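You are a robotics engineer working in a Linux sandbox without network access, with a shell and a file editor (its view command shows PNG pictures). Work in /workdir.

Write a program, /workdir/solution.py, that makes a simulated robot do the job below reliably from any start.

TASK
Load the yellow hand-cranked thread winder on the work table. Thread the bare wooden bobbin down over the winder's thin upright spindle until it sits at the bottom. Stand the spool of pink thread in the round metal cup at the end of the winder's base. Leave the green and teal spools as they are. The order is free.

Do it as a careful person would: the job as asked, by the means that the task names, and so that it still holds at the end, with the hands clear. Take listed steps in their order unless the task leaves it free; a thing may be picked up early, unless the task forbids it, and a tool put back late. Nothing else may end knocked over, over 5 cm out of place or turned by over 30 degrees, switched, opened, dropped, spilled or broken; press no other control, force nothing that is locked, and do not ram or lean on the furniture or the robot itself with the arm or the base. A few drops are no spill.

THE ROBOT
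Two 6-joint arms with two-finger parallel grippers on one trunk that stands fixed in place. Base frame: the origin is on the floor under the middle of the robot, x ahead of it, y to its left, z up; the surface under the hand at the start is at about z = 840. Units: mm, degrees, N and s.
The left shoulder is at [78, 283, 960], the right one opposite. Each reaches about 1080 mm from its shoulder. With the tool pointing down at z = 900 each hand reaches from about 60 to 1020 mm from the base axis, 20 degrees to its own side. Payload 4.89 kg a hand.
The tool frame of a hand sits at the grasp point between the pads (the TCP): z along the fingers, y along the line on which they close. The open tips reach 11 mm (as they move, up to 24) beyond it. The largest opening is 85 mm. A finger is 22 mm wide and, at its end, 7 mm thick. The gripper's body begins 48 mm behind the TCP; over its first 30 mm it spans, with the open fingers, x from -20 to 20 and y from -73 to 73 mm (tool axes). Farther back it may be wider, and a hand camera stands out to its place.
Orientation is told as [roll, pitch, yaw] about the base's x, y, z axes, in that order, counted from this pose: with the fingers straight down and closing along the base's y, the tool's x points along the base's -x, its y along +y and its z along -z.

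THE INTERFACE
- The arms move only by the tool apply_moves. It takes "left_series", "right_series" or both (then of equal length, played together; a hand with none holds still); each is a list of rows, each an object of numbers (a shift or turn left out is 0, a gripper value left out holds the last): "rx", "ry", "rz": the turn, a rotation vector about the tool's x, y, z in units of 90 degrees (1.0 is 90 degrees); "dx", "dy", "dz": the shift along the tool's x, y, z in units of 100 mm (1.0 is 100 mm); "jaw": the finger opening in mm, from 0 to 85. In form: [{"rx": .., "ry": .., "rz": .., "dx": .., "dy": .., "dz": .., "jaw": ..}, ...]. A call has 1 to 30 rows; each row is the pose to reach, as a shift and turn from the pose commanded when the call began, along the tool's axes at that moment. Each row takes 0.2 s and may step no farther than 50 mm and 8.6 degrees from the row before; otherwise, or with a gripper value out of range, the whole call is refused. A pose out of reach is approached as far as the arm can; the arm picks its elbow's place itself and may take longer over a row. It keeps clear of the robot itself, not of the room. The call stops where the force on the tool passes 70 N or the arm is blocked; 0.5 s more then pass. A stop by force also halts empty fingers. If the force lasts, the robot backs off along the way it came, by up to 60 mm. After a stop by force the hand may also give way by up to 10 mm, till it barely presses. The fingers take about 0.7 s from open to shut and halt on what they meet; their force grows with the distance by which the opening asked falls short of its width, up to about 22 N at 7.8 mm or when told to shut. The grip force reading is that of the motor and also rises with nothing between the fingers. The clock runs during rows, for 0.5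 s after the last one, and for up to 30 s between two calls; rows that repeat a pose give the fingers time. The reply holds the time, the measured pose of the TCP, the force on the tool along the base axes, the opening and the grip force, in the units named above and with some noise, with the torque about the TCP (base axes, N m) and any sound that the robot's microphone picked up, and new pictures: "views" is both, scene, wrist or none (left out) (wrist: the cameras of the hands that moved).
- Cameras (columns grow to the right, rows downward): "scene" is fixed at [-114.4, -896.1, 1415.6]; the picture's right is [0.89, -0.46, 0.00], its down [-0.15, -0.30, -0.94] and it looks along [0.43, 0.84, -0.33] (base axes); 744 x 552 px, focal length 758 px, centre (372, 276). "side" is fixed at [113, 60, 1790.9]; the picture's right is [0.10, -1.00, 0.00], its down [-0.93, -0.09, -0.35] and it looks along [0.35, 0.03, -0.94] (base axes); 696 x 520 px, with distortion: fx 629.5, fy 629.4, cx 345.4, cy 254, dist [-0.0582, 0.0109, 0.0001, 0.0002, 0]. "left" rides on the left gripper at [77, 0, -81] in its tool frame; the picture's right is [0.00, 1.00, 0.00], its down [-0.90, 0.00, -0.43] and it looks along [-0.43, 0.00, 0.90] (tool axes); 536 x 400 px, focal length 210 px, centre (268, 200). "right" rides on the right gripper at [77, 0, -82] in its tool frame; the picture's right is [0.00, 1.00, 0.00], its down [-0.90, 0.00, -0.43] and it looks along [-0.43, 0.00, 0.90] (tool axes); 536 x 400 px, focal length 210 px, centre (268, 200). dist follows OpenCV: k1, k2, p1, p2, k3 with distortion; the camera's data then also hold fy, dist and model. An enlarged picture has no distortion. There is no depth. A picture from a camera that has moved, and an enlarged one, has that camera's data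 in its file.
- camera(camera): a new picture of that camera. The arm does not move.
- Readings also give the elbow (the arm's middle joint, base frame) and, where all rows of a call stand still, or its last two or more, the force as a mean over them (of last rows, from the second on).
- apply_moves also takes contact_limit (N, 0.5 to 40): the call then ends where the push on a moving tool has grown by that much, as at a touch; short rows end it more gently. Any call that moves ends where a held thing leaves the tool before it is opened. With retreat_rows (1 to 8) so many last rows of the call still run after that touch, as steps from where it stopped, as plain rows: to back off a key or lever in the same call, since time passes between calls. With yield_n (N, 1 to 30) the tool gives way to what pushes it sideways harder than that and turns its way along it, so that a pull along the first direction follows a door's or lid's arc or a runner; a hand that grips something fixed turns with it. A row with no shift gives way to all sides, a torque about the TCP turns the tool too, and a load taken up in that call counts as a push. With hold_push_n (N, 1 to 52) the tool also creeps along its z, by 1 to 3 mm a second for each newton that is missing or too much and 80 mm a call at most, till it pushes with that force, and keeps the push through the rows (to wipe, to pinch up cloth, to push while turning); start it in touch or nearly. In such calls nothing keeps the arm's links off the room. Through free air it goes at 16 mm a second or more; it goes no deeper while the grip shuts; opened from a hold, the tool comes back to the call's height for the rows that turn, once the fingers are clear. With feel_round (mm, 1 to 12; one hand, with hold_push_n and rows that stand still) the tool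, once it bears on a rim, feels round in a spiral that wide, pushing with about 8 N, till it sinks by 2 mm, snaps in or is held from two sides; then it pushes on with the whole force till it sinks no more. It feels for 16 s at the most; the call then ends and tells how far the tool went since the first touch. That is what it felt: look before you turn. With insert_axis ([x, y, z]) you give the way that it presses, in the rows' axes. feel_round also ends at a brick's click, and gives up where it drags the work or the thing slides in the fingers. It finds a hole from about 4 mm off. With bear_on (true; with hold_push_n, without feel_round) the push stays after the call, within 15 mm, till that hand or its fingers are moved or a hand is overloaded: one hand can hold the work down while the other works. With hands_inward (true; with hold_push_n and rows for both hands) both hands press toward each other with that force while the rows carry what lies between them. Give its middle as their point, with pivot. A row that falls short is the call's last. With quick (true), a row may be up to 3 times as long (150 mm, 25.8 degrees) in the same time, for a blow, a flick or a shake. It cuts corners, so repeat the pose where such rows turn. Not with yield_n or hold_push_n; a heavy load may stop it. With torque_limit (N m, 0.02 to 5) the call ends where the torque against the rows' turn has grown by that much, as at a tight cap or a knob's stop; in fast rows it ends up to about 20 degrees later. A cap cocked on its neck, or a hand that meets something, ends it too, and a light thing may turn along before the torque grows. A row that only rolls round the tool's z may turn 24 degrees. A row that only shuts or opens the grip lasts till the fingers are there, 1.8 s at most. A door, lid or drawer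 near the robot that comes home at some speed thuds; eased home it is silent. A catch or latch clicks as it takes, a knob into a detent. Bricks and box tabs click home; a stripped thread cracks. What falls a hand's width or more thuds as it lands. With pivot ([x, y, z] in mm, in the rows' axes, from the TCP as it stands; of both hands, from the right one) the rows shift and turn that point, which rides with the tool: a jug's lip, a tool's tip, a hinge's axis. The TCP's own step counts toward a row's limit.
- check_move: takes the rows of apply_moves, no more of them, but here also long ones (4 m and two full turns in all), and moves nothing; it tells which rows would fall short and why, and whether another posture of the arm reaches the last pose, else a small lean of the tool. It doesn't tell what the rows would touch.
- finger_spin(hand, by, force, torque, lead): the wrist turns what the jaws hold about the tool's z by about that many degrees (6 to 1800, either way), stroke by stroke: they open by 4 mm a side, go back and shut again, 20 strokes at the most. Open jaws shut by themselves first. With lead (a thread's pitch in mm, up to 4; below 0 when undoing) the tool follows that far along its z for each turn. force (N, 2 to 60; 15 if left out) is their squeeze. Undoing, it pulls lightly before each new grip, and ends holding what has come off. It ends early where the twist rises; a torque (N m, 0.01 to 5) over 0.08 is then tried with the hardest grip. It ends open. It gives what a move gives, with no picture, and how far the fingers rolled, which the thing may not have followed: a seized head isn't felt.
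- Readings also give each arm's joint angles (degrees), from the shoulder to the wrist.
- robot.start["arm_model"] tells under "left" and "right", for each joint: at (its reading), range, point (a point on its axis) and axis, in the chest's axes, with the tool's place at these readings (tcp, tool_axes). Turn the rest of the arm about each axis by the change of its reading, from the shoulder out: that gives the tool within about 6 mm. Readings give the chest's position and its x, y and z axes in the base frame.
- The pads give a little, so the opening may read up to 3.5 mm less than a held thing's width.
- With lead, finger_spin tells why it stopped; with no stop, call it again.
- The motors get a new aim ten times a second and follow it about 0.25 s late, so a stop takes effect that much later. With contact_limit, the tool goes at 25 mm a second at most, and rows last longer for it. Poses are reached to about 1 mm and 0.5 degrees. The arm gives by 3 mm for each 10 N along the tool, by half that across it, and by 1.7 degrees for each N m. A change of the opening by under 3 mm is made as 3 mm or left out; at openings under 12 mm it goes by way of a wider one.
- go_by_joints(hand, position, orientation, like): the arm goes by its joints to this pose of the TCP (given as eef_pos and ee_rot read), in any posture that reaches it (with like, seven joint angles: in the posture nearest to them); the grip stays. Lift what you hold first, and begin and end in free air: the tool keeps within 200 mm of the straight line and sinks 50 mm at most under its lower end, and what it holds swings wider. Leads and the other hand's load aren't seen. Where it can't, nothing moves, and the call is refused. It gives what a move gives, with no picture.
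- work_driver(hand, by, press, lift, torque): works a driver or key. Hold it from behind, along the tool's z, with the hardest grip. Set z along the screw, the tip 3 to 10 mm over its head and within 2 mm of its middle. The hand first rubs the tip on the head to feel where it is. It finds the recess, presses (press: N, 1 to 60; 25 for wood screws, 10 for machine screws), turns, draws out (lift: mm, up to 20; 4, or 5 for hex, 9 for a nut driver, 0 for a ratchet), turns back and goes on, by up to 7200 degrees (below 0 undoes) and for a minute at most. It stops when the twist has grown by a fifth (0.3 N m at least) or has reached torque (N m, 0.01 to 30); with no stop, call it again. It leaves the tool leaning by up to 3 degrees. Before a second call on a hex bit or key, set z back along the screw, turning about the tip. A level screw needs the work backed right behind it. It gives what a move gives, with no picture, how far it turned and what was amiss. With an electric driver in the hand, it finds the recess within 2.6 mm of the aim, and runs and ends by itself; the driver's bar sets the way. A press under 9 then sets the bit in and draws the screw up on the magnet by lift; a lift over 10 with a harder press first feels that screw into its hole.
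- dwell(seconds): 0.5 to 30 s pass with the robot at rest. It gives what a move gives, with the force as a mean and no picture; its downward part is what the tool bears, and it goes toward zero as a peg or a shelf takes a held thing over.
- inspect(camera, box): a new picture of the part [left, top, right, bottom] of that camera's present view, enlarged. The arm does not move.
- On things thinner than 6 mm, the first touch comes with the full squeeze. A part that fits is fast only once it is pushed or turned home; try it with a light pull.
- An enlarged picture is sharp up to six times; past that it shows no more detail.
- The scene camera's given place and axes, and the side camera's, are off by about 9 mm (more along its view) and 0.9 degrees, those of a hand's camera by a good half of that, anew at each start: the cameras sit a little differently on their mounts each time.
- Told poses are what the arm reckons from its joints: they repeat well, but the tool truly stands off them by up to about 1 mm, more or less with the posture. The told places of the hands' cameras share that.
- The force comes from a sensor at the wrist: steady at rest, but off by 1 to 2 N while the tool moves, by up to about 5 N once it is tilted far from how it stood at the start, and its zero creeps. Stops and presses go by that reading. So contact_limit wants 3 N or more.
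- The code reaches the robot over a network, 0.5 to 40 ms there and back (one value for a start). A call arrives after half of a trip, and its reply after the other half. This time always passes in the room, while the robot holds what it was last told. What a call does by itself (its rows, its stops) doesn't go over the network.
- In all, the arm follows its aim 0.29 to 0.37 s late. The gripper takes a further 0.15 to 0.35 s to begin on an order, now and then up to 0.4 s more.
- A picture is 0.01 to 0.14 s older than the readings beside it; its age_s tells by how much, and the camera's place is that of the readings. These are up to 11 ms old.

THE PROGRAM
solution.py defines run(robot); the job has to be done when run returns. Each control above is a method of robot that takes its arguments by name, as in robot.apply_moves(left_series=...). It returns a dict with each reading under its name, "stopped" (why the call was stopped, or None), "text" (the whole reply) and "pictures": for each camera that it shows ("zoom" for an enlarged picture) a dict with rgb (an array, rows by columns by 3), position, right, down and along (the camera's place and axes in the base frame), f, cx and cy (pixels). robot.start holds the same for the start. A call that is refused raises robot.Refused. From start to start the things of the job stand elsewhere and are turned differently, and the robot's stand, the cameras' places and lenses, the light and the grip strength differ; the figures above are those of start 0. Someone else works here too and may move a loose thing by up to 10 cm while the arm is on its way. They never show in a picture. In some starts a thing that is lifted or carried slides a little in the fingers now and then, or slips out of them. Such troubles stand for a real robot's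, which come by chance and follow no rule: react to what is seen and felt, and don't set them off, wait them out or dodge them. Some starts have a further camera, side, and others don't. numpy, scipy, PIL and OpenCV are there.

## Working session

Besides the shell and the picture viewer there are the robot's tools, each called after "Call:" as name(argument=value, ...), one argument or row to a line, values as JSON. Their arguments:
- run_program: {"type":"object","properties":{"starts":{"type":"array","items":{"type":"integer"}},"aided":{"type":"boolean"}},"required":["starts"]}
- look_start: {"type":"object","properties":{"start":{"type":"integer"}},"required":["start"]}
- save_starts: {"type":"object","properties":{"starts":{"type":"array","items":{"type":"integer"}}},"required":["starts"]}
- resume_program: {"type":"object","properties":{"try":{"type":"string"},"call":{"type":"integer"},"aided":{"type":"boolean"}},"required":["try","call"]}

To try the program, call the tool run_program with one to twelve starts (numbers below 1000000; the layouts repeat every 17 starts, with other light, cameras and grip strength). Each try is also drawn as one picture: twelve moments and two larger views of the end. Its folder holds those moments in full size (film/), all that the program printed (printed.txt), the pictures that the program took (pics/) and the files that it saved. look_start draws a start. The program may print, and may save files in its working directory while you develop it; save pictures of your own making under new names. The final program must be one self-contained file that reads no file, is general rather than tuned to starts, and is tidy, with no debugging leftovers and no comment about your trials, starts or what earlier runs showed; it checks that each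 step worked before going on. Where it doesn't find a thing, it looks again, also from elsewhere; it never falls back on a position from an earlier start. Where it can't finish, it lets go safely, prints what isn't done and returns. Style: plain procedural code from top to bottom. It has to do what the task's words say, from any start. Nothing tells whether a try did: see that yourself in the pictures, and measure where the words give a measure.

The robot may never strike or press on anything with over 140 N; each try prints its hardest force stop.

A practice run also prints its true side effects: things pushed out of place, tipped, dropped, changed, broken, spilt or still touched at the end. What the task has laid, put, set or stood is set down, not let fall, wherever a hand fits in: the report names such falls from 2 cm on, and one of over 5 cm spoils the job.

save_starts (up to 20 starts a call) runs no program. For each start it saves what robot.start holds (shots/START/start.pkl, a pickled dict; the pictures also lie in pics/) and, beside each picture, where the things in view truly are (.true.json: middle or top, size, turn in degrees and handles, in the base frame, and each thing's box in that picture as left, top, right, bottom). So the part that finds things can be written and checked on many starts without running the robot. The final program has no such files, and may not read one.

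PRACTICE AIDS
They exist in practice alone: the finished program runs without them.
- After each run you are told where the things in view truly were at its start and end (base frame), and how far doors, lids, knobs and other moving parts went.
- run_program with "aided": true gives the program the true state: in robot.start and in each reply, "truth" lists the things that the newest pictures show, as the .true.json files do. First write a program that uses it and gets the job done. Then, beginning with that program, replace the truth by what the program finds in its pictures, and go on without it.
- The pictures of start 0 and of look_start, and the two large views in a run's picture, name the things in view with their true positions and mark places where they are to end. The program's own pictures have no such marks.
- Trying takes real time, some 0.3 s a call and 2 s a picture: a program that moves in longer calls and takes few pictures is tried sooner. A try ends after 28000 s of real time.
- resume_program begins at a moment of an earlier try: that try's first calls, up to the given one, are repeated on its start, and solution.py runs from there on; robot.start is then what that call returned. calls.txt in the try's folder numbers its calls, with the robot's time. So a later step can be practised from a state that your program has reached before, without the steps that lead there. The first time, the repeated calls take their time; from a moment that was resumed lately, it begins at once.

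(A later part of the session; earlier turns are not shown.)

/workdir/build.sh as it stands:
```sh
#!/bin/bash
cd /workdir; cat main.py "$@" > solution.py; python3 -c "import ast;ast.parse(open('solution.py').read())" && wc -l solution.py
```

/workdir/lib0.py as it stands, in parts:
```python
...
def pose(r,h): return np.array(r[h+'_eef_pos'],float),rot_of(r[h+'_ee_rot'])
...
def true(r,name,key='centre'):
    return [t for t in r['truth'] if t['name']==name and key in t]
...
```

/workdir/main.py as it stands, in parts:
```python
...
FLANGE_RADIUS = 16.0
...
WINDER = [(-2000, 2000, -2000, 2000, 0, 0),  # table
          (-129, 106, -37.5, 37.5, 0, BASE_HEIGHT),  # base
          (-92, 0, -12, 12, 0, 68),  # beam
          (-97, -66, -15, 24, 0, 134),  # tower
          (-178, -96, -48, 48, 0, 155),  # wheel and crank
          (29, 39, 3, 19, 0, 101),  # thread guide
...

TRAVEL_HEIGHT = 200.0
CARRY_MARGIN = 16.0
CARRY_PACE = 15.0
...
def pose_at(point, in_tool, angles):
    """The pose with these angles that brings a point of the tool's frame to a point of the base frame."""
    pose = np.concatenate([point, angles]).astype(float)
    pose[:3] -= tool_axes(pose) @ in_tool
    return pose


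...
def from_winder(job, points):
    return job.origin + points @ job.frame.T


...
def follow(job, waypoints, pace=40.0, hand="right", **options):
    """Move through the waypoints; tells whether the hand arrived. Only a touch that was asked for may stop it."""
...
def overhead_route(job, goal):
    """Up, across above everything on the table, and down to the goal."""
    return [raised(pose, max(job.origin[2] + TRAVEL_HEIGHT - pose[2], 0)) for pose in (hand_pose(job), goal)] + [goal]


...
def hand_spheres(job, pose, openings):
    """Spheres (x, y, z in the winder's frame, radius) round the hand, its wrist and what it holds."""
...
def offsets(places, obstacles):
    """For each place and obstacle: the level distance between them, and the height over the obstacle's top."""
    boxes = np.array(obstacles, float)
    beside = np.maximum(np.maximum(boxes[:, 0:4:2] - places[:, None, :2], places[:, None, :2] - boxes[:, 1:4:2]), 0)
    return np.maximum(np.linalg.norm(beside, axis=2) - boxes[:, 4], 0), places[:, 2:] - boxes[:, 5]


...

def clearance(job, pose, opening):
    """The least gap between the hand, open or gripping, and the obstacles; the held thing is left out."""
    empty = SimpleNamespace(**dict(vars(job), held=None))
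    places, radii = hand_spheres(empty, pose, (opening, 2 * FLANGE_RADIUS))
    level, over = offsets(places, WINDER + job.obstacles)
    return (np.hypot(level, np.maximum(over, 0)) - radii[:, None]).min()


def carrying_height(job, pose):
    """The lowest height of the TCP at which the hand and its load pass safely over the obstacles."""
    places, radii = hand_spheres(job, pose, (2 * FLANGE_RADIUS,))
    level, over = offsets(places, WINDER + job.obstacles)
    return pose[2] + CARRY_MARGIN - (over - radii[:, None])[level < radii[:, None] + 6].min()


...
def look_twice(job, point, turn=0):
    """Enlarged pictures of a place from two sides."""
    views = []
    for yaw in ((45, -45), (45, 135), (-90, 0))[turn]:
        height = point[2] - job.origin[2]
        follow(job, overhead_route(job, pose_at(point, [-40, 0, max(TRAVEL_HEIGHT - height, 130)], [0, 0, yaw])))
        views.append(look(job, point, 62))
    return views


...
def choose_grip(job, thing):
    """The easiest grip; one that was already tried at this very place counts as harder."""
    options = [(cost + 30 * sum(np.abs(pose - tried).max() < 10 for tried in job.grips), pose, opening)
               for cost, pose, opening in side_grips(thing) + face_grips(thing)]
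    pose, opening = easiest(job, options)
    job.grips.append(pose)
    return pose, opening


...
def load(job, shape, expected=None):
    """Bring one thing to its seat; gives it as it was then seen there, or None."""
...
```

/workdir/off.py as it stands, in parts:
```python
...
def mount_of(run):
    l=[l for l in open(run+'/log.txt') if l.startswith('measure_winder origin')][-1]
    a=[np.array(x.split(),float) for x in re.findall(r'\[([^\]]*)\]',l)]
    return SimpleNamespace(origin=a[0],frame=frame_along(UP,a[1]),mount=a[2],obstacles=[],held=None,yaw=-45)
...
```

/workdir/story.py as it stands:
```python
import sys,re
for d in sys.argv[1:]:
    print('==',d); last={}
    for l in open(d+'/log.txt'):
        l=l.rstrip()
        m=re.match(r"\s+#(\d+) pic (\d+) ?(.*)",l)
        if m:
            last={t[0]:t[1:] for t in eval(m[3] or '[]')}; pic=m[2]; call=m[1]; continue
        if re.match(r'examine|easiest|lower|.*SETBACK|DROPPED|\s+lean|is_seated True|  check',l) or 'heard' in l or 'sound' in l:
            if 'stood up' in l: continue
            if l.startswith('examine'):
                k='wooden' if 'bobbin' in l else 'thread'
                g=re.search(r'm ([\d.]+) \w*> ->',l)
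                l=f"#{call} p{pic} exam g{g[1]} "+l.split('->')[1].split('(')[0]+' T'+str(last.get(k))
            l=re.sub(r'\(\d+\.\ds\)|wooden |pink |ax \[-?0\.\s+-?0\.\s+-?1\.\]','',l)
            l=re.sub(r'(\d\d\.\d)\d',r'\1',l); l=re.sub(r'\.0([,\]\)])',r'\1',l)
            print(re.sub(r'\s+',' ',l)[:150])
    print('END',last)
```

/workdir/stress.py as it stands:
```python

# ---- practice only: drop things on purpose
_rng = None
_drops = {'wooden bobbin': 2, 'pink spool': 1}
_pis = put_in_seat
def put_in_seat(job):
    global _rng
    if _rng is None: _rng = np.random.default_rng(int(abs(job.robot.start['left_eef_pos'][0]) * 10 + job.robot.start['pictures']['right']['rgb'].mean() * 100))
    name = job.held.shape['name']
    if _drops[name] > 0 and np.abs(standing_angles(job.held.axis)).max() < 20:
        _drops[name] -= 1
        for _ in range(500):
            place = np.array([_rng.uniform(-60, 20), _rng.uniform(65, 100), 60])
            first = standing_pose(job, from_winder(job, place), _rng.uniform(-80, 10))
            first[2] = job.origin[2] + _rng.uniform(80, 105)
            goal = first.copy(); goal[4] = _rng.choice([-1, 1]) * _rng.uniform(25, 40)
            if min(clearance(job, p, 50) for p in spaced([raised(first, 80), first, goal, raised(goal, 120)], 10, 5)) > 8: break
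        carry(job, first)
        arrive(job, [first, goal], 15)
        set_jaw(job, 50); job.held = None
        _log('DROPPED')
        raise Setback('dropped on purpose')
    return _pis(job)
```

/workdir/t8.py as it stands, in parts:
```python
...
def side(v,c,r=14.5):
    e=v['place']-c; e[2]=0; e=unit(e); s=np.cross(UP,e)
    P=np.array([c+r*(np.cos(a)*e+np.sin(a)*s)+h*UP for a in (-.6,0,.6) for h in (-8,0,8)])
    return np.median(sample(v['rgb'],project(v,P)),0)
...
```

Call:
run_program(
  starts=[63,46,80,97],
  aided=true,
)

```text
start 63: the program ran to its end; ended at 526 s after 304 calls; force stops 0; side effects: none; picture: runs/020_start63/film.png
truly, at the start (base frame, mm): wooden bobbin middle [323.0, 155.0, 860.0], turned 48.0 degrees; winder spindle top [488.0, 148.0, 916.0], turned -45.0 degrees; thread spool middle [436.0, -36.0, 865.0], turned 158.0 degrees; winder spool cup top [436.0, 200.0, 855.0], turned -45.0 degrees; winder crank middle [582.0, 77.0, 950.0], turned to -0.0 degrees (shut 0.0, open 360.0); thread spool middle [578.0, -165.0, 865.0], turned 135.0 degrees; winder spindle middle [488.0, 148.0, 914.0], turned to -0.0 degrees (shut 0.0, open 360.0); thread spool middle [617.0, -204.0, 865.0], turned 135.0 degrees; presser foot middle [847.0, -92.0, 1060.0], slid to 0.0 (shut 0.0, open 25.0); spare button middle [700.0, 247.0, 842.0], turned 155.0 degrees; needle bar middle [832.0, -107.0, 955.0], slid to 0.0 (shut 0.0, open 22.0); spare button middle [757.0, 233.0, 842.0], turned 135.0 degrees
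truly, at the end (base frame, mm): wooden bobbin middle [488.0, 147.0, 936.0], turned 99.0 degrees; winder spindle top [488.0, 148.0, 916.0], turned -45.0 degrees; thread spool middle [436.0, 200.0, 881.0], turned -158.0 degrees; winder spool cup top [436.0, 200.0, 855.0], turned -45.0 degrees; winder spindle middle [488.0, 148.0, 914.0], turned to 0.2 degrees (shut 0.0, open 360.0); winder crank middle [582.0, 77.0, 950.0], turned to 0.1 degrees (shut 0.0, open 360.0); spare button middle [700.0, 247.0, 842.0], turned 155.0 degrees; button jar lid middle [799.0, 148.0, 919.0], turned -55.0 degrees; spare button middle [757.0, 233.0, 842.0], turned 135.0 degrees; button jar middle [799.0, 148.0, 881.0], turned -55.0 degrees; thread spool middle [578.0, -165.0, 865.0], turned 135.0 degrees
truly, parts that move: winder crank turns from 0 (shut) to 360 (open) degrees: -0 at the start, -0 to 0.1 on the way, 0.1 at the end; winder spindle turns from 0 (shut) to 360 (open) degrees: -0 at the start, -0 to 0.3 on the way, 0.2 at the end; presser foot slides from 0 (shut) to 25 (open) mm: 0 at the start, 0 to 0 on the way, 0 at the end; needle bar slides from 0 (shut) to 22 (open) mm: 0 at the start, 0 to 0 on the way, 0 at the end; work table thread top drawer slides from 0 (shut) to 350 (open) mm: 0 at the start, 0 to 0 on the way, 0 at the end
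The wooden bobbin: dropped on purpose
The wooden bobbin: dropped on purpose
The wooden bobbin: it has to be stood up and taken anew
The pink spool: dropped on purpose
The pink spool: it has to be stood up and taken anew
Setting down: stopped in row 23 (right hand): the held thing left the tool; the commanded pose is now the measured one
The pink spool: it has to be stood up and taken anew
Setting down: stopped in row 23 (right hand): the held thing left the tool; the commanded pose is now the measured one
The pink spool: it has to be stood up and taken anew
The winder is loaded.

start 46: the program ran to its end; ended at 475 s after 276 calls; force stops 0; side effects: none; picture: runs/020_start46/film.png
truly, at the start (base frame, mm): wooden bobbin middle [323.0, 155.0, 860.0], turned 48.0 degrees; winder spindle top [488.0, 148.0, 916.0], turned -45.0 degrees; thread spool middle [436.0, -36.0, 865.0], turned 158.0 degrees; winder spool cup top [436.0, 200.0, 855.0], turned -45.0 degrees; winder crank middle [582.0, 77.0, 950.0], turned to -0.0 degrees (shut 0.0, open 360.0); winder spindle middle [488.0, 148.0, 914.0], turned to -0.0 degrees (shut 0.0, open 360.0); thread spool middle [578.0, -165.0, 865.0], turned 135.0 degrees
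truly, at the end (base frame, mm): wooden bobbin middle [488.0, 148.0, 936.0], turned -127.0 degrees; winder spindle top [488.0, 148.0, 916.0], turned -45.0 degrees; thread spool middle [436.0, 200.0, 881.0], turned 166.0 degrees; winder spool cup top [436.0, 200.0, 855.0], turned -45.0 degrees; winder spindle middle [488.0, 148.0, 914.0], turned to 0.2 degrees (shut 0.0, open 360.0); winder crank middle [582.0, 77.0, 950.0], turned to 0.1 degrees (shut 0.0, open 360.0); spare button middle [700.0, 247.0, 842.0], turned 155.0 degrees; button jar lid middle [799.0, 148.0, 919.0], turned -55.0 degrees; spare button middle [757.0, 233.0, 842.0], turned 135.0 degrees; button jar middle [799.0, 148.0, 881.0], turned -55.0 degrees; thread spool middle [578.0, -165.0, 865.0], turned 135.0 degrees
truly, parts that move: winder crank turns from 0 (shut) to 360 (open) degrees: -0 at the start, -0 to 0.1 on the way, 0.1 at the end; winder spindle turns from 0 (shut) to 360 (open) degrees: -0 at the start, -0 to 0.3 on the way, 0.2 at the end; presser foot slides from 0 (shut) to 25 (open) mm: 0 at the start, 0 to 0 on the way, 0 at the end; needle bar slides from 0 (shut) to 22 (open) mm: 0 at the start, 0 to 0 on the way, 0 at the end; work table thread top drawer slides from 0 (shut) to 350 (open) mm: 0 at the start, 0 to 0 on the way, 0 at the end
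The wooden bobbin: dropped on purpose
The wooden bobbin: dropped on purpose
The wooden bobbin: it has to be stood up and taken anew
The wooden bobbin: it has to be stood up and taken anew
The pink spool: dropped on purpose
The pink spool: it has to be stood up and taken anew
The winder is loaded.

start 80: the program ran to its end; ended at 1168 s after 640 calls; force stops 0; side effects: sewing machine foot was changed; picture: runs/020_start80/film.png
truly, at the start (base frame, mm): wooden bobbin middle [323.0, 155.0, 860.0], turned 48.0 degrees; winder spindle top [488.0, 148.0, 916.0], turned -45.0 degrees; thread spool middle [436.0, -36.0, 865.0], turned 158.0 degrees; winder spool cup top [436.0, 200.0, 855.0], turned -45.0 degrees; winder crank middle [582.0, 77.0, 950.0], turned to -0.0 degrees (shut 0.0, open 360.0); winder spindle middle [488.0, 148.0, 914.0], turned to -0.0 degrees (shut 0.0, open 360.0); thread spool middle [578.0, -165.0, 865.0], turned 135.0 degrees; thread spool middle [617.0, -204.0, 865.0], turned 135.0 degrees
truly, at the end (base frame, mm): 
truly, parts that move: winder crank turns from 0 (shut) to 360 (open) degrees: -0 at the start, -0 to -0 on the way, -0 at the end; winder spindle turns from 0 (shut) to 360 (open) degrees: -0 at the start, -0 to -0 on the way, -0 at the end; presser foot slides from 0 (shut) to 25 (open) mm: 0 at the start, 0 to 15.5 on the way, 15.5 at the end; needle bar slides from 0 (shut) to 22 (open) mm: 0 at the start, 0 to 0 on the way, 0 at the end; work table thread top drawer slides from 0 (shut) to 350 (open) mm: 0 at the start, 0 to 0 on the way, 0 at the end
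The wooden bobbin: it is no longer where it was seen
The wooden bobbin: dropped on purpose
The wooden bobbin: it has to be stood up and taken anew
The wooden bobbin: it has to be stood up and taken anew
Setting down: stopped in row 14 (right hand): the held thing left the tool; the commanded pose is now the measured one
The wooden bobbin: it has to be stood up and taken anew
Setting down: stopped in row 23 (right hand): the held thing left the tool; the commanded pose is now the measured one
The wooden bobbin: the hand did not get to its place
The wooden bobbin: stopped in row 18 (right hand): the arm was blocked; the commanded pose is now the measured one
The wooden bobbin: the hand did not get to its place
The wooden bobbin: stopped in row 18 (right hand): the arm was blocked (hand on something outside); the commanded pose is now the measured one
The wooden bobbin: it has to be stood up and taken anew
The wooden bobbin: it has to be stood up and taken anew
Setting down: stopped in row 16 (right hand): the held thing left the tool; the commanded pose is now the measured one
The wooden bobbin: it has to be stood up and taken anew
The wooden bobbin: stopped in row 22 (right hand): the held thing left the tool; the commanded pose is now the measured one
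The pink spool: dropped on purpose
The pink spool: it has to be stood up and taken anew
Setting down: stopped in row 17 (right hand): the held thing left the tool; the commanded pose is now the measured one
The pink spool: the hand did not get to its place
Setting down: stopped in row 11 (right hand): the held thing left the tool; the commanded pose is now the measured one
The pink spool: stopped in row 3 (right hand): the held thing left the tool; the commanded pose is now the measured one
The pink spool: it has to be stood up and taken anew
Setting down: stopped in row 10 (right hand): the held thing left the tool; the commanded pose is now the measured one
The pink spool: it has to be stood up and taken anew
The pink spool: it has to be stood up and taken anew
The winder is loaded.

start 97: the program ran to its end; ended at 618 s after 355 calls; force stops 0; side effects: none; picture: runs/020_start97/film.png
truly, at the start (base frame, mm): wooden bobbin middle [323.0, 155.0, 860.0], turned 48.0 degrees; winder spindle top [488.0, 148.0, 916.0], turned -45.0 degrees; thread spool middle [436.0, -36.0, 865.0], turned 158.0 degrees; winder spool cup top [436.0, 200.0, 855.0], turned -45.0 degrees; thread spool middle [578.0, -165.0, 865.0], turned 135.0 degrees; winder crank middle [582.0, 77.0, 950.0], turned to -0.0 degrees (shut 0.0, open 360.0); thread spool middle [617.0, -204.0, 865.0], turned 135.0 degrees; presser foot middle [847.0, -92.0, 1060.0], slid to 0.0 (shut 0.0, open 25.0); needle bar middle [832.0, -107.0, 955.0], slid to 0.0 (shut 0.0, open 22.0); winder spindle middle [488.0, 148.0, 914.0], turned to -0.0 degrees (shut 0.0, open 360.0); spare button middle [700.0, 247.0, 842.0], turned 155.0 degrees; button jar lid middle [799.0, 148.0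, 919.0], turned -55.0 degrees; spare button middle [757.0, 233.0, 842.0], turned 135.0 degrees
truly, at the end (base frame, mm): wooden bobbin middle [488.0, 148.0, 936.0], turned 68.0 degrees; winder spindle top [488.0, 148.0, 916.0], turned -45.0 degrees; thread spool middle [437.0, 201.0, 881.0], turned -26.0 degrees; winder spool cup top [436.0, 200.0, 855.0], turned -45.0 degrees; winder spindle middle [488.0, 148.0, 914.0], turned to -0.2 degrees (shut 0.0, open 360.0); winder crank middle [582.0, 77.0, 950.0], turned to -0.1 degrees (shut 0.0, open 360.0); spare button middle [700.0, 247.0, 842.0], turned 155.0 degrees; button jar lid middle [799.0, 148.0, 919.0], turned -55.0 degrees; spare button middle [757.0, 233.0, 842.0], turned 135.0 degrees; button jar middle [799.0, 148.0, 881.0], turned -55.0 degrees; thread spool middle [578.0, -165.0, 865.0], turned 135.0 degrees
truly, parts that move: winder crank turns from 0 (shut) to 360 (open) degrees: -0 at the start, -0.1 to -0 on the way, -0.1 at the end; presser foot slides from 0 (shut) to 25 (open) mm: 0 at the start, 0 to 0 on the way, 0 at the end; needle bar slides from 0 (shut) to 22 (open) mm: 0 at the start, 0 to 0 on the way, 0 at the end; winder spindle turns from 0 (shut) to 360 (open) degrees: -0 at the start, -0.2 to -0 on the way, -0.2 at the end; work table thread top drawer slides from 0 (shut) to 350 (open) mm: 0 at the start, 0 to 0 on the way, 0 at the end
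The wooden bobbin: dropped on purpose
The wooden bobbin: it has to be stood up and taken anew
The wooden bobbin: it has to be stood up and taken anew
The wooden bobbin: it is no longer where it was seen
The wooden bobbin: dropped on purpose
The wooden bobbin: it has to be stood up and taken anew
The pink spool: dropped on purpose
The pink spool: it has to be stood up and taken anew
Setting down: stopped in row 16 (right hand): the held thing left the tool; the commanded pose is now the measured one
The pink spool: it has to be stood up and taken anew
The winder is loaded.
```

```bash
cd /workdir && python3 story.py runs/020_start80
```

```text
== runs/020_start80
#32 p15 exam g0.58 <bobbin [324.4 155.1 860.6] m 0.71 > T([323, 155, 860], 0, 48)
easiest [324.4 155.1 871.1 0. 0. -45. ] open 60 gap 7.3 
pick SETBACK it is no longer where it was seen
#51 p22 exam g0.55 <bobbin [383.6 158.1 860.6] m 0.78 > T([382, 158, 860], 0, 48)
easiest [383.6 158.1 871.1 0. 0. 30. ] open 60 gap 7.3 
DROPPED
 lean <bobbin [562.4 6.13 837.8] ax [-0.25 0.27 0.93] m 0.20 >
#78 p31 exam g0.37 <bobbin [550.6 7.38 856.6] ax [-0.72 0.69 0. ] m 0.78 > T([549, 7, 855], 90, 47)
easiest [540.4 -3.19 870.0 0. -30. 46. ] open 54.0 gap 3.7 
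easiest [514.9 -73.6 877.4 0. 0. -45. ] open 57.1 gap 13.6 
lower 13.5 
#100 p37 exam g0.00 <bobbin [521.5 -79.1 856.6] ax [0.69 0.72 0. ] m 0.74 > T([520, -79, 855], 90, -45)
easiest [501.9 -99.3 868.1 0. -40. 46. ] open 60 gap 4.1 
easiest [ 500.8 -104.4 890.2 -0.3 49.8 -105. ] open 46.5 gap 23.8 
set_down SETBACK stopped in row 14 (right hand): the held thing left the tool; the commanded pose is now the measured one
#137 p50 exam g0.42 <bobbin [581.4 -83.4 856.6] ax [0.97 0.24 0. ] m 0.77 > T([580, -84, 855], 90, -77)
easiest [554.1 -90.3 868.1 0. -40. 14. ] open 60 gap 4.1 
easiest [ 543.1 -89.8 889.7 0.1 50.1 -105. ] open 46.5 gap 14.5 
set_down SETBACK stopped in row 23 (right hand): the held thing left the tool; the commanded pose is now the measured one
 lean <bobbin [600.3 -97.2 855] ax [ 0.99 -0.14 0. ] m 0.78 >
#165 p59 exam g0.42 <bobbin [600.3 -97.2 856.6] ax [-0.99 0.14 0. ] m 0.78 > T([599, -98, 855], 90, -98)
 check right hand would fall short: row 6, 7, 8 (row 6: joint 6 at its end (1 is at the shoulder); short by 1.0 mm and 69.0 degrees; another posture o
 check right hand would fall short: row 6, 7, 8 (row 6: joint 6 at its end (1 is at the shoulder); short by 1.0 mm and 67.0 degrees; another posture o
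 check right hand would fall short: row 6, 7, 8 (row 6: joint 6 at its end (1 is at the shoulder); short by 1.0 mm and 69.0 degrees; another posture o
 check right hand would fall short: row 6, 7, 8 (row 6: joint 6 at its end (1 is at the shoulder); short by 1.0 mm and 67.0 degrees; another posture o
easiest [ 628.1 -101.1 868.1 0. 40. -8. ] open 60 gap 4.1 
pick SETBACK the hand did not get to its place
 lean <bobbin [600.0 -97.2 855.7] ax [ 0.99 -0.14 0. ] m 0.80 >
#189 p66 exam g0.43 <bobbin [600.0 -97.2 856.6] ax [-0.99 0.14 0. ] m 0.80 > T([599, -98, 855], 90, -98)
 check right hand would fall short: row 6, 7, 8 (row 6: joint 6 at its end (1 is at the shoulder); short by 1.0 mm and 69.0 degrees; another posture o
 check right hand would fall short: row 6, 7, 8 (row 6: joint 6 at its end (1 is at the shoulder); short by 1.0 mm and 67.0 degrees; another posture o
 check right hand would fall short: row 6, 7, 8 (row 6: joint 6 at its end (1 is at the shoulder); short by 1.0 mm and 69.0 degrees; another posture o
 check right hand would fall short: row 6, 7, 8 (row 6: joint 6 at its end (1 is at the shoulder); short by 1.0 mm and 67.0 degrees; another posture o
easiest [ 629.7 -101.4 866.2 0. 50. -8. ] open 60 gap 3.8 
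pick SETBACK stopped in row 18 (right hand): the arm was blocked; the commanded pose is now the measured one
 lean <bobbin [600.3 -97.3 855.2] ax [ 0.99 -0.14 0. ] m 0.84 >
#210 p72 exam g0.44 <bobbin [600.3 -97.3 856.6] ax [ 0.99 -0.14 0. ] m 0.84 > T([599, -98, 855], 90, -98)
 check right hand would fall short: row 6, 7, 8 (row 6: joint 6 at its end (1 is at the shoulder); short by 1.0 mm and 69.0 degrees; another posture o
 check right hand would fall short: row 6, 7, 8 (row 6: joint 6 at its end (1 is at the shoulder); short by 1.0 mm and 67.0 degrees; another posture o
 check right hand would fall short: row 6, 7, 8 (row 6: joint 6 at its end (1 is at the shoulder); short by 1.0 mm and 69.0 degrees; another posture o
 check right hand would fall short: row 6, 7, 8 (row 6: joint 6 at its end (1 is at the shoulder); short by 1.0 mm and 67.0 degrees; another posture o
 check right hand would fall short: row 6, 7, 8 (row 6: joint 6 at its end (1 is at the shoulder); short by 1.0 mm and 56.0 degrees; another posture o
 check right hand would fall short: row 6, 7, 8 (row 6: joint 6 at its end (1 is at the shoulder); short by 1.0 mm and 56.0 degrees; another posture o
easiest [ 628.1 -101.2 868.1 0. 40. -8. ] open 60 gap 4.1 
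pick SETBACK the hand did not get to its place
 lean <bobbin [600.3 -97.2 855.2] ax [ 0.99 -0.14 0. ] m 0.76 >
#236 p79 exam g0.43 <bobbin [600.3 -97.2 856.6] ax [-0.99 0.14 0. ] m 0.76 > T([599, -98, 855], 90, -98)
 check right hand would fall short: row 6, 7, 8 (row 6: joint 6 at its end (1 is at the shoulder); short by 1.0 mm and 69.0 degrees; another posture o
 check right hand would fall short: row 6, 7, 8 (row 6: joint 6 at its end (1 is at the shoulder); short by 0.0 mm and 67.0 degrees; another posture o
 check right hand would fall short: row 6, 7, 8 (row 6: joint 6 at its end (1 is at the shoulder); short by 1.0 mm and 69.0 degrees; another posture o
 check right hand would fall short: row 6, 7, 8 (row 6: joint 6 at its end (1 is at the shoulder); short by 0.0 mm and 67.0 degrees; another posture o
 check right hand would fall short: row 6, 7, 8 (row 6: joint 6 at its end (1 is at the shoulder); short by 1.0 mm and 57.0 degrees; another posture o
 check right hand would fall short: row 6, 7, 8 (row 6: joint 6 at its end (1 is at the shoulder); short by 1.0 mm and 57.0 degrees; another posture o
easiest [ 630.0 -101.4 866.2 0. 50. -8. ] open 60 gap 3.8 
pick SETBACK stopped in row 18 (right hand): the arm was blocked (hand on something outside); the commanded pose is now the measured one
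 lean <bobbin [600.3 -97.1 855.1] ax [ 0.99 -0.14 0. ] m 0.80 >
#259 p85 exam g0.44 <bobbin [600.3 -97.1 856.6] ax [-0.99 0.14 0. ] m 0.80 > T([599, -98, 855], 90, -98)
 check right hand would fall short: row 6, 7, 8 (row 6: joint 6 at its end (1 is at the shoulder); short by 1.0 mm and 69.0 degrees; another posture o
 check right hand would fall short: row 6, 7, 8 (row 6: joint 6 at its end (1 is at the shoulder); short by 1.0 mm and 67.0 degrees; another posture o
 check right hand would fall short: row 6, 7, 8 (row 6: joint 6 at its end (1 is at the shoulder); short by 1.0 mm and 69.0 degrees; another posture o
 check right hand would fall short: row 6, 7, 8 (row 6: joint 6 at its end (1 is at the shoulder); short by 1.0 mm and 67.0 degrees; another posture o
 check right hand would fall short: row 6, 7, 8 (row 6: joint 6 at its end (1 is at the shoulder); short by 1.0 mm and 57.0 degrees; another posture o
 check right hand would fall short: row 6, 7, 8 (row 6: joint 6 at its end (1 is at the shoulder); short by 1.0 mm and 57.0 degrees; another posture o
easiest [600.3 -97.1 875.6 0. 0. 82. ] open 54.0 gap 11.8 
easiest [575.5 -76.8 876.9 0. 0. -45. ] open 57.1 gap 13.2 
lower 18.4 
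#287 p91 exam g0.00 <bobbin [576.1 -76.1 856.6] ax [0.69 0.72 0. ] m 0.77 > T([575, -77, 855], 90, 135)
easiest [576.1 -76.1 871.6 0. 0. 46. ] open 60 gap 7.8 
easiest [547.1 -77.5 873.3 0. 0. -45. ] open 46.5 gap 9.5 
set_down SETBACK stopped in row 16 (right hand): the held thing left the tool; the commanded pose is now the measured one
 lean <bobbin [ 590.9 -123.4 855.2] ax [-0.64 0.77 -0. ] m 0.66 >
#324 p104 exam g0.43 <bobbin [ 590.9 -123.4 856.6] ax [-0.64 0.77 -0. ] m 0.66 > T([590, -124, 855], 90, -140)
easiest [ 572.8 -101.9 868.1 0. -40. -50. ] open 44 gap 4.0 
 lean <bobbin [ 591.4 -123.1 959.2] ax [-0.64 0.76 0.06] m 0.72 >
easiest [ 542.9 -87.5 888.9 -0.25 46.3 -105. ] open 46.5 gap 17.6 
lower 14.8 
#348 p110 exam g0.00 <bobbin [547.3 -75.1 860.6] m 0.64 > T([546, -75, 860], 180, -127)
easiest [547.3 -75.1 871.1 0. 0. -45. ] open 60 gap 7.3 
 #368 t 671.5 [422.6, 78.9, 969.5] [-0.4, 0, -8.3] F [0, -0.1, 0.1] w 0.0 20.6 stopped in row 22 (right hand): the held thing left the tool; the comm 
#383 p123 exam g0.57 <bobbin [435.6 63.6 860.6] m 0.74 > T([434, 63, 860], 180, -71)
easiest [435.6 63.6 871.1 0. 0. -45. ] open 60 gap 7.3 
lower -0.4 
#406 p130 exam g0.00 <bobbin [488.4 148.9 936.8 ] m 0.78 > TNone
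is_seated True 
is_seated True 
#420 p136 exam g0.56 <spool [437.4 -35.8 865.8] m 0.61 > TNone
easiest [437.4 -35.8 883.8 0. 0. -45. ] open 60 gap 20.1 
DROPPED
 lean <spool [519.1 17.8 855.2] ax [-0.85 0.53 0. ] m 0.82 >
#447 p145 exam g0.43 <spool [519.1 17.8 856.6] ax [-0.85 0.53 0. ] m 0.82 > TNone
easiest [514.1 9.83 873.0 0. -30. 58. ] open 64.0 gap 8.2 
easiest [460.7 -48.7 879.5 0. 0. -45. ] open 66.9 gap 15.8 
 #460 t 830.6 [472.2, -36.3, 1038.9] [0.1, -6.3, -23.5] F [0.7, 0, 0.7] w 4.1 1.8 stopped in row 17 (right hand): the held thing left the tool; the co
set_down SETBACK stopped in row 17 (right hand): the held thing left the tool; the commanded pose is now the measured one
 lean <spool [678.1 -77.6 881.2] ax [-0.41 -0.37 0.83] m 0.25 >
 lean <spool [682.9 -76.2 856.5] ax [0.34 0.94 0. ] m 0.67 >
#484 p158 exam g0.46 <spool [682.9 -76.2 856.6] ax [0.34 0.94 0. ] m 0.67 > TNone
 check right hand would fall short: row 4 (row 4: joint 3 at its end (1 is at the shoulder); short by 3.0 mm and 3.0 degrees; another posture of the a
 check right hand would fall short: row 4, 5 (row 4: joint 3 at its end (1 is at the shoulder); short by 9.0 mm and 12.0 degrees; another posture of t
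 check right hand would fall short: row 4 (row 4: joint 3 at its end (1 is at the shoulder); short by 3.0 mm and 3.0 degrees; another posture of the a
 check right hand would fall short: row 4, 5 (row 4: joint 3 at its end (1 is at the shoulder); short by 9.0 mm and 12.0 degrees; another posture of t
easiest [682.9 -76.2 871.6 0. 0. 70. ] open 60 gap 7.8 
pick SETBACK the hand did not get to its place
easiest [602.8 -77.1 872.9 0. 0. -15. ] open 47.5 gap 9.2 
set_down SETBACK stopped in row 11 (right hand): the held thing left the tool; the commanded pose is now the measured one
#516 p166 exam g0.39 <spool [641.8 -77.3 856.6] ax [0.99 0.1 0. ] m 0.71 > TNone
easiest [611.3 -80.5 868.1 0. -40. 6. ] open 60 gap 4.1 
 lean <spool [646.1 -75.6 870.9] ax [ 0.99 0.11 -0.11] m 0.79 >
easiest [ 543.2 -88.6 900.4 -0.18 43.8 -105. ] open 48.9 gap 25.0 
 #529 t 961.7 [604.3, -81.2, 967.2] [0, -29.5, -7.7] F [0.2, -0.7, 1.5] w 0.0 20.6 stopped in row 10 (right hand): the held thing left the tool; the c
set_down SETBACK stopped in row 10 (right hand): the held thing left the tool; the commanded pose is now the measured one
#544 p175 exam g0.12 <spool [605.5 -13.4 856.6] ax [0.72 0.69 0. ] m 0.80 > TNone
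easiest [612.1 -20.3 873.0 0. -30. 134. ] open 64.0 gap 8.2 
easiest [519.4 -77.8 876.8 0. 0. -45. ] open 66.9 gap 13.1 
lower 14.2 
#567 p181 exam g0.00 <spool [521.7 -77.9 856.6] ax [0.69 0.72 0. ] m 0.68 > TNone
easiest [ 500.4 -100.0 868.1 0. -40. 46. ] open 60 gap 4.1 
easiest [ 444.4 -48.2 897.7 -0.25 49.8 -105. ] open 48.9 gap 35.1 
lower 12.3 
#602 p192 exam g0.00 <spool [449.1 -35.0 865.6] m 0.61 > TNone
easiest [449.1 -35.0 883.6 0. 0. -45. ] open 60 gap 19.8 
lower -1.1 
#634 p203 exam g0.00 <spool [437.8 200.8 881.9] m 0.52 > TNone
is_seated True 
is_seated True 
#639 p205 exam g0.78 <bobbin [488.4 149.1 936.5] m 0.81 > TNone
is_seated True 
is_seated True 
END {}
```

View /workdir/runs/020_start80/film.png

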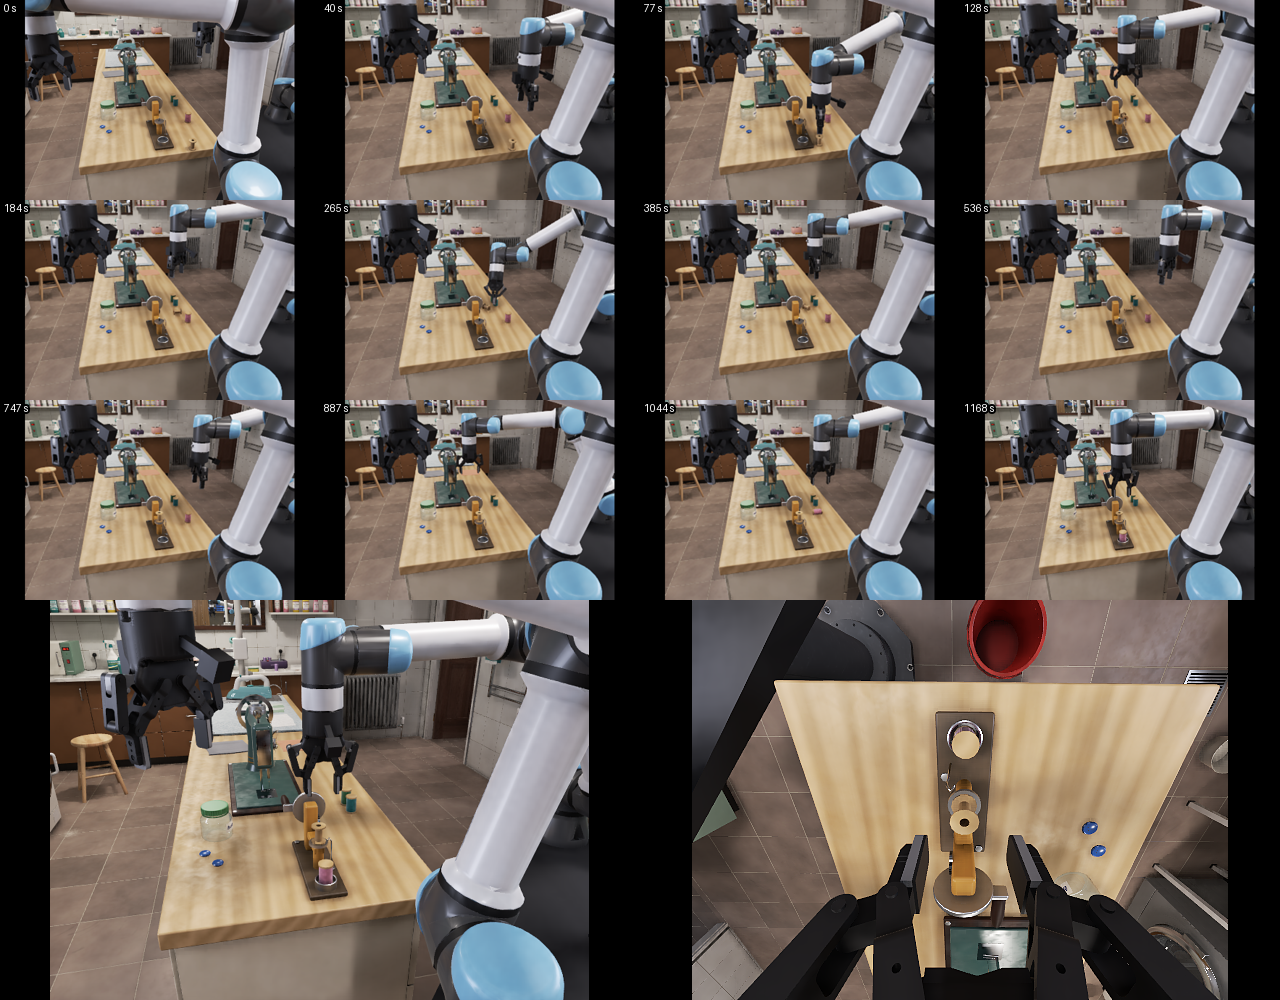

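```bash
cd /workdir && python3 - <<'E'
from off import *
f='start0/pics/000_side.png'; p=json.load(open(f[:-4]+'.json')); im=cv2.imread(f)
import os
t=json.load(open(glob.glob('shots/0/pics/*side.true.json')[0]))
t=t if isinstance(t,list) else t.get('things',t)
sp=[x for x in t if x['name']=='winder spindle'][0]; o=np.array((sp.get('centre') or sp.get('top') or sp.get('middle')),float); o[2]=840; print(o)
R=np.array([p['right'],p['down'],p['along']]); K=np.array([[p.get('fx',p.get('f')),0,p['cx']],[0,p['fy'],p['cy']],[0,0,1]])
def pr(P):
    l=(np.array(P,float)-p['position'])@R.T
    return cv2.projectPoints(l.reshape(-1,1,3),np.zeros(3),np.zeros(3),K,np.array(p['dist'],float))[0].reshape(-1,2)
im=cv2.resize(im,None,fx=1.6,fy=1.6)
for h,c in ((0,(0,255,0)),(80,(255,255,0)),(250,(0,0,255))):
    pts=pr([o+[260,y,h] for y in range(-500,301,50)])*1.6
    cv2.polylines(im,[pts.astype(np.int32)],False,c,1,cv2.LINE_AA)
cv2.imwrite('v/a.png',im[:560])
E
```

```text
[523. 113. 840.]
```

View /workdir/v/a.png

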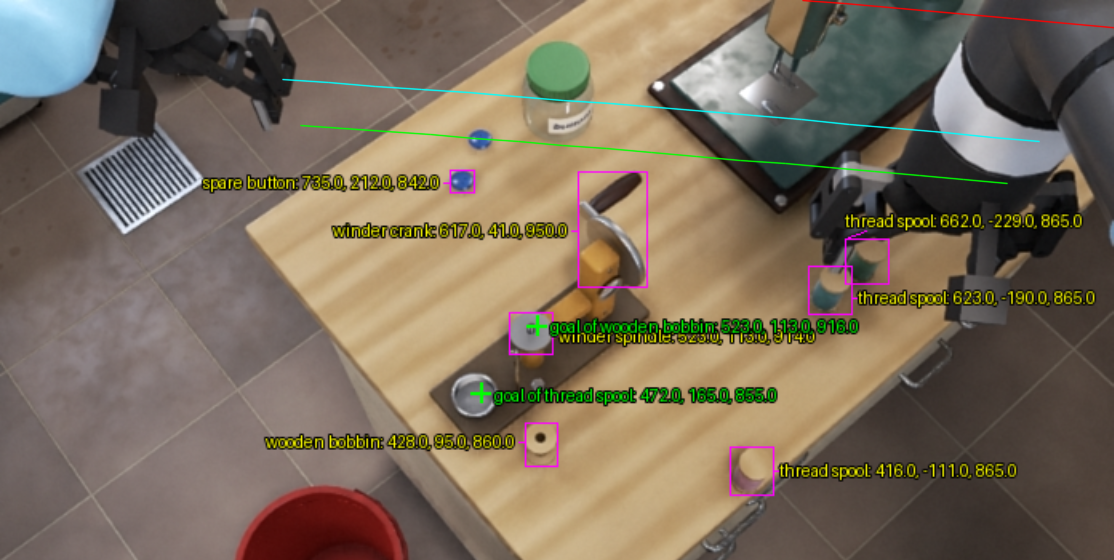

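```bash
cd /workdir && python3 - <<'E'
s=open('main.py').read()
old='''TRAVEL_HEIGHT = 200.0
'''
new='''SURVEYED_AHEAD = 250.0  # what stands farther beyond the spindle is not looked at, so the hand stays short of it
TRAVEL_HEIGHT = 200.0
'''
s=s.replace(old,new,1)
old=s[s.index("def clearance(job, pose, opening):"):s.index("def carrying_height")]
new='''def room_ahead(job, places, radii):
    """How far spheres stay short of the far end of the surveyed part of the table."""
    return job.origin[0] + SURVEYED_AHEAD - (from_winder(job, places)[:, 0] + radii).max()


def clearance(job, pose, opening):
    """The least gap between the hand, open or gripping, and the obstacles; the held thing is left out."""
    empty = SimpleNamespace(**dict(vars(job), held=None))
    places, radii = hand_spheres(empty, pose, (opening, 2 * FLANGE_RADIUS))
    level, over = offsets(places, WINDER + job.obstacles)
    return min((np.hypot(level, np.maximum(over, 0)) - radii[:, None]).min(), room_ahead(job, places, radii))


'''
s=s.replace(old,new)
old='''        follow(job, overhead_route(job, pose_at(point, [-40, 0, max(TRAVEL_HEIGHT - height, 130)], [0, 0, yaw])))
'''
new='''        pose = pose_at(point, [-40, 0, max(TRAVEL_HEIGHT - height, 130)], [0, 0, yaw])
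        pose[0] += min(room_ahead(job, *hand_spheres(job, pose, (85,))), 0)
        follow(job, overhead_route(job, pose))
'''
assert old in s
s=s.replace(old,new)
s=s.replace("options = [(cost + 30 * sum(","options = [(cost + 100 * sum(")
open('main.py','w').write(s)
E
python3 - <<'E'
from off import *
J=mount_of('runs/020_start80')
for p in ([628.1,-101.1,868.1,0,40,-8],[600.3,-97.1,875.6,0,0,82],[682.9,-76.2,871.6,0,0,70],[612.1,-20.3,873,0,-30,134],[500.8,-104.4,890.2,-.3,49.8,-105]):
    p=np.array(p); print(p, round(room_ahead(J,*hand_spheres(J,p,(60,))),1))
# survey poses and their turns
for yaw,spread in ((0,0),(45,30),(-45,60)):
    print([round(room_ahead(J,*hand_spheres(J,np.array([*J.origin+[x,y,240],0,0,yaw]),(85,)))) for x,y in ((20, 30 + spread), (-130 - spread / 2, 30), (-130, -180 - spread), (20 + spread / 2, -190 - spread))])
# forearm side for several yaws
for yaw in (-105,-45,45,135,175):
    print(yaw,from_winder(J,hand_spheres(J,np.array([600,-100,900,0,0,yaw]),(60,))[0])[-2:]-[600,-100,900])
E
awk '/#485 /,/#500 /' runs/020_start80/log.txt | grep -v "check right" | cut -c1-200
```

```text
[ 628.1 -101.1  868.1    0.    40.    -8. ] -102.8
[600.3 -97.1 875.6   0.    0.   82. ] 69.5
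[682.9 -76.2 871.6   0.    0.   70. ] -10.3
[612.1 -20.3 873.    0.  -30.  134. ] -16.8
[ 500.8 -104.4  890.2   -0.3   49.8 -105. ] 182.0
[156, 280, 309, 159]
[151, 292, 320, 155]
[147, 304, 320, 140]
-105 [[ -94.56  -32.52  242.  ]
 [ -53.26 -152.62  242.  ]]
-45 [[ -94.56  -32.52  242.  ]
 [ -53.26 -152.62  242.  ]]
45 [[ -94.56  -32.52  242.  ]
 [ -53.26 -152.62  242.  ]]
135 [[ -94.56  -32.52  242.  ]
 [ -53.26 -152.62  242.  ]]
175 [[ -94.56  -32.52  242.  ]
 [ -53.26 -152.62  242.  ]]
```

```bash
cd /workdir && sed -i 's/^SURVEYED_AHEAD = 250.0/SURVEYED_AHEAD = 260.0/' main.py && awk '/#484 /,/#501 /' runs/020_start80/log.txt | grep -vE "check right|pic |^scan|^find|lean|^exam" | cut -c1-260
```

```text
is_seated False (0.0s)
easiest [682.93 -76.24 871.63   0.     0.    70.  ] open 60 gap 7.8 (0.1s)
  #490 t 888.7 [711.5, -103.7, 1040.1] [0.4, 0.0, 134.8] F [0.0, -0.8, 0.1] w 60.5 0.0  
  #491 t 892.4 [682.9, -75.2, 931.8] [-0.1, 0.0, 70.1] F [0.3, -0.7, 0.5] w 60.5 0.1  
  #492 t 893.4 [683.0, -76.8, 931.7] [-0.1, -0.1, 70.1] F [0.8, -0.5, 0.2] w 60.5 0.0  
    fit in pick <pink spool [682.93 -75.62 855.01] ax [0.34 0.94 0.  ] m 0.76 >
  #494 t 896.9 [682.6, -75.7, 871.7] [-0.1, 0.0, 69.6] F [0.0, -0.7, 0.3] w 60.5 0.1  
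    fit in pick <pink spool [682.68 -75.37 855.38] ax [0.34 0.94 0.  ] m 0.73 >
  #496 t 898.7 [683.1, -75.1, 875.3] [0.1, -0.1, 69.6] F [0.1, -1.4, 7.0] w 30.5 26.0  
  #497 t 900.1 [682.2, -75.6, 884.7] [0.2, -0.1, 70.1] F [0.4, -0.2, -0.4] w 30.5 26.4  
pick SETBACK the hand did not get to its place
  #498 t 902.2 [682.2, -75.6, 884.7] [0.2, -0.1, 70.1] F [0.3, -0.3, -0.5] w 30.5 25.8  
easiest [602.88 -77.1  872.95   0.     0.   -15.  ] open 47.5 gap 9.2 (0.0s)
  #500 t 905.4 [624.7, -76.7, 895.5] [-0.2, -0.5, 5.7] F [0.8, -0.4, 0.9] w 0.0 16.3 stopped in row 11 (right hand): the held thing left the tool; the comm 
set_down SETBACK stopped in row 11 (right hand): the held thing left the tool; the commanded pose is now the measured one
  #501 t 907.4 [624.9, -76.8, 895.5] [-0.2, -0.5, 5.8] F [0.3, -0.7, 1.1] w 0.0 15.9  
```

```bash
cd /workdir && ./build.sh hooks.py stress.py
```

```text
986 solution.py
```

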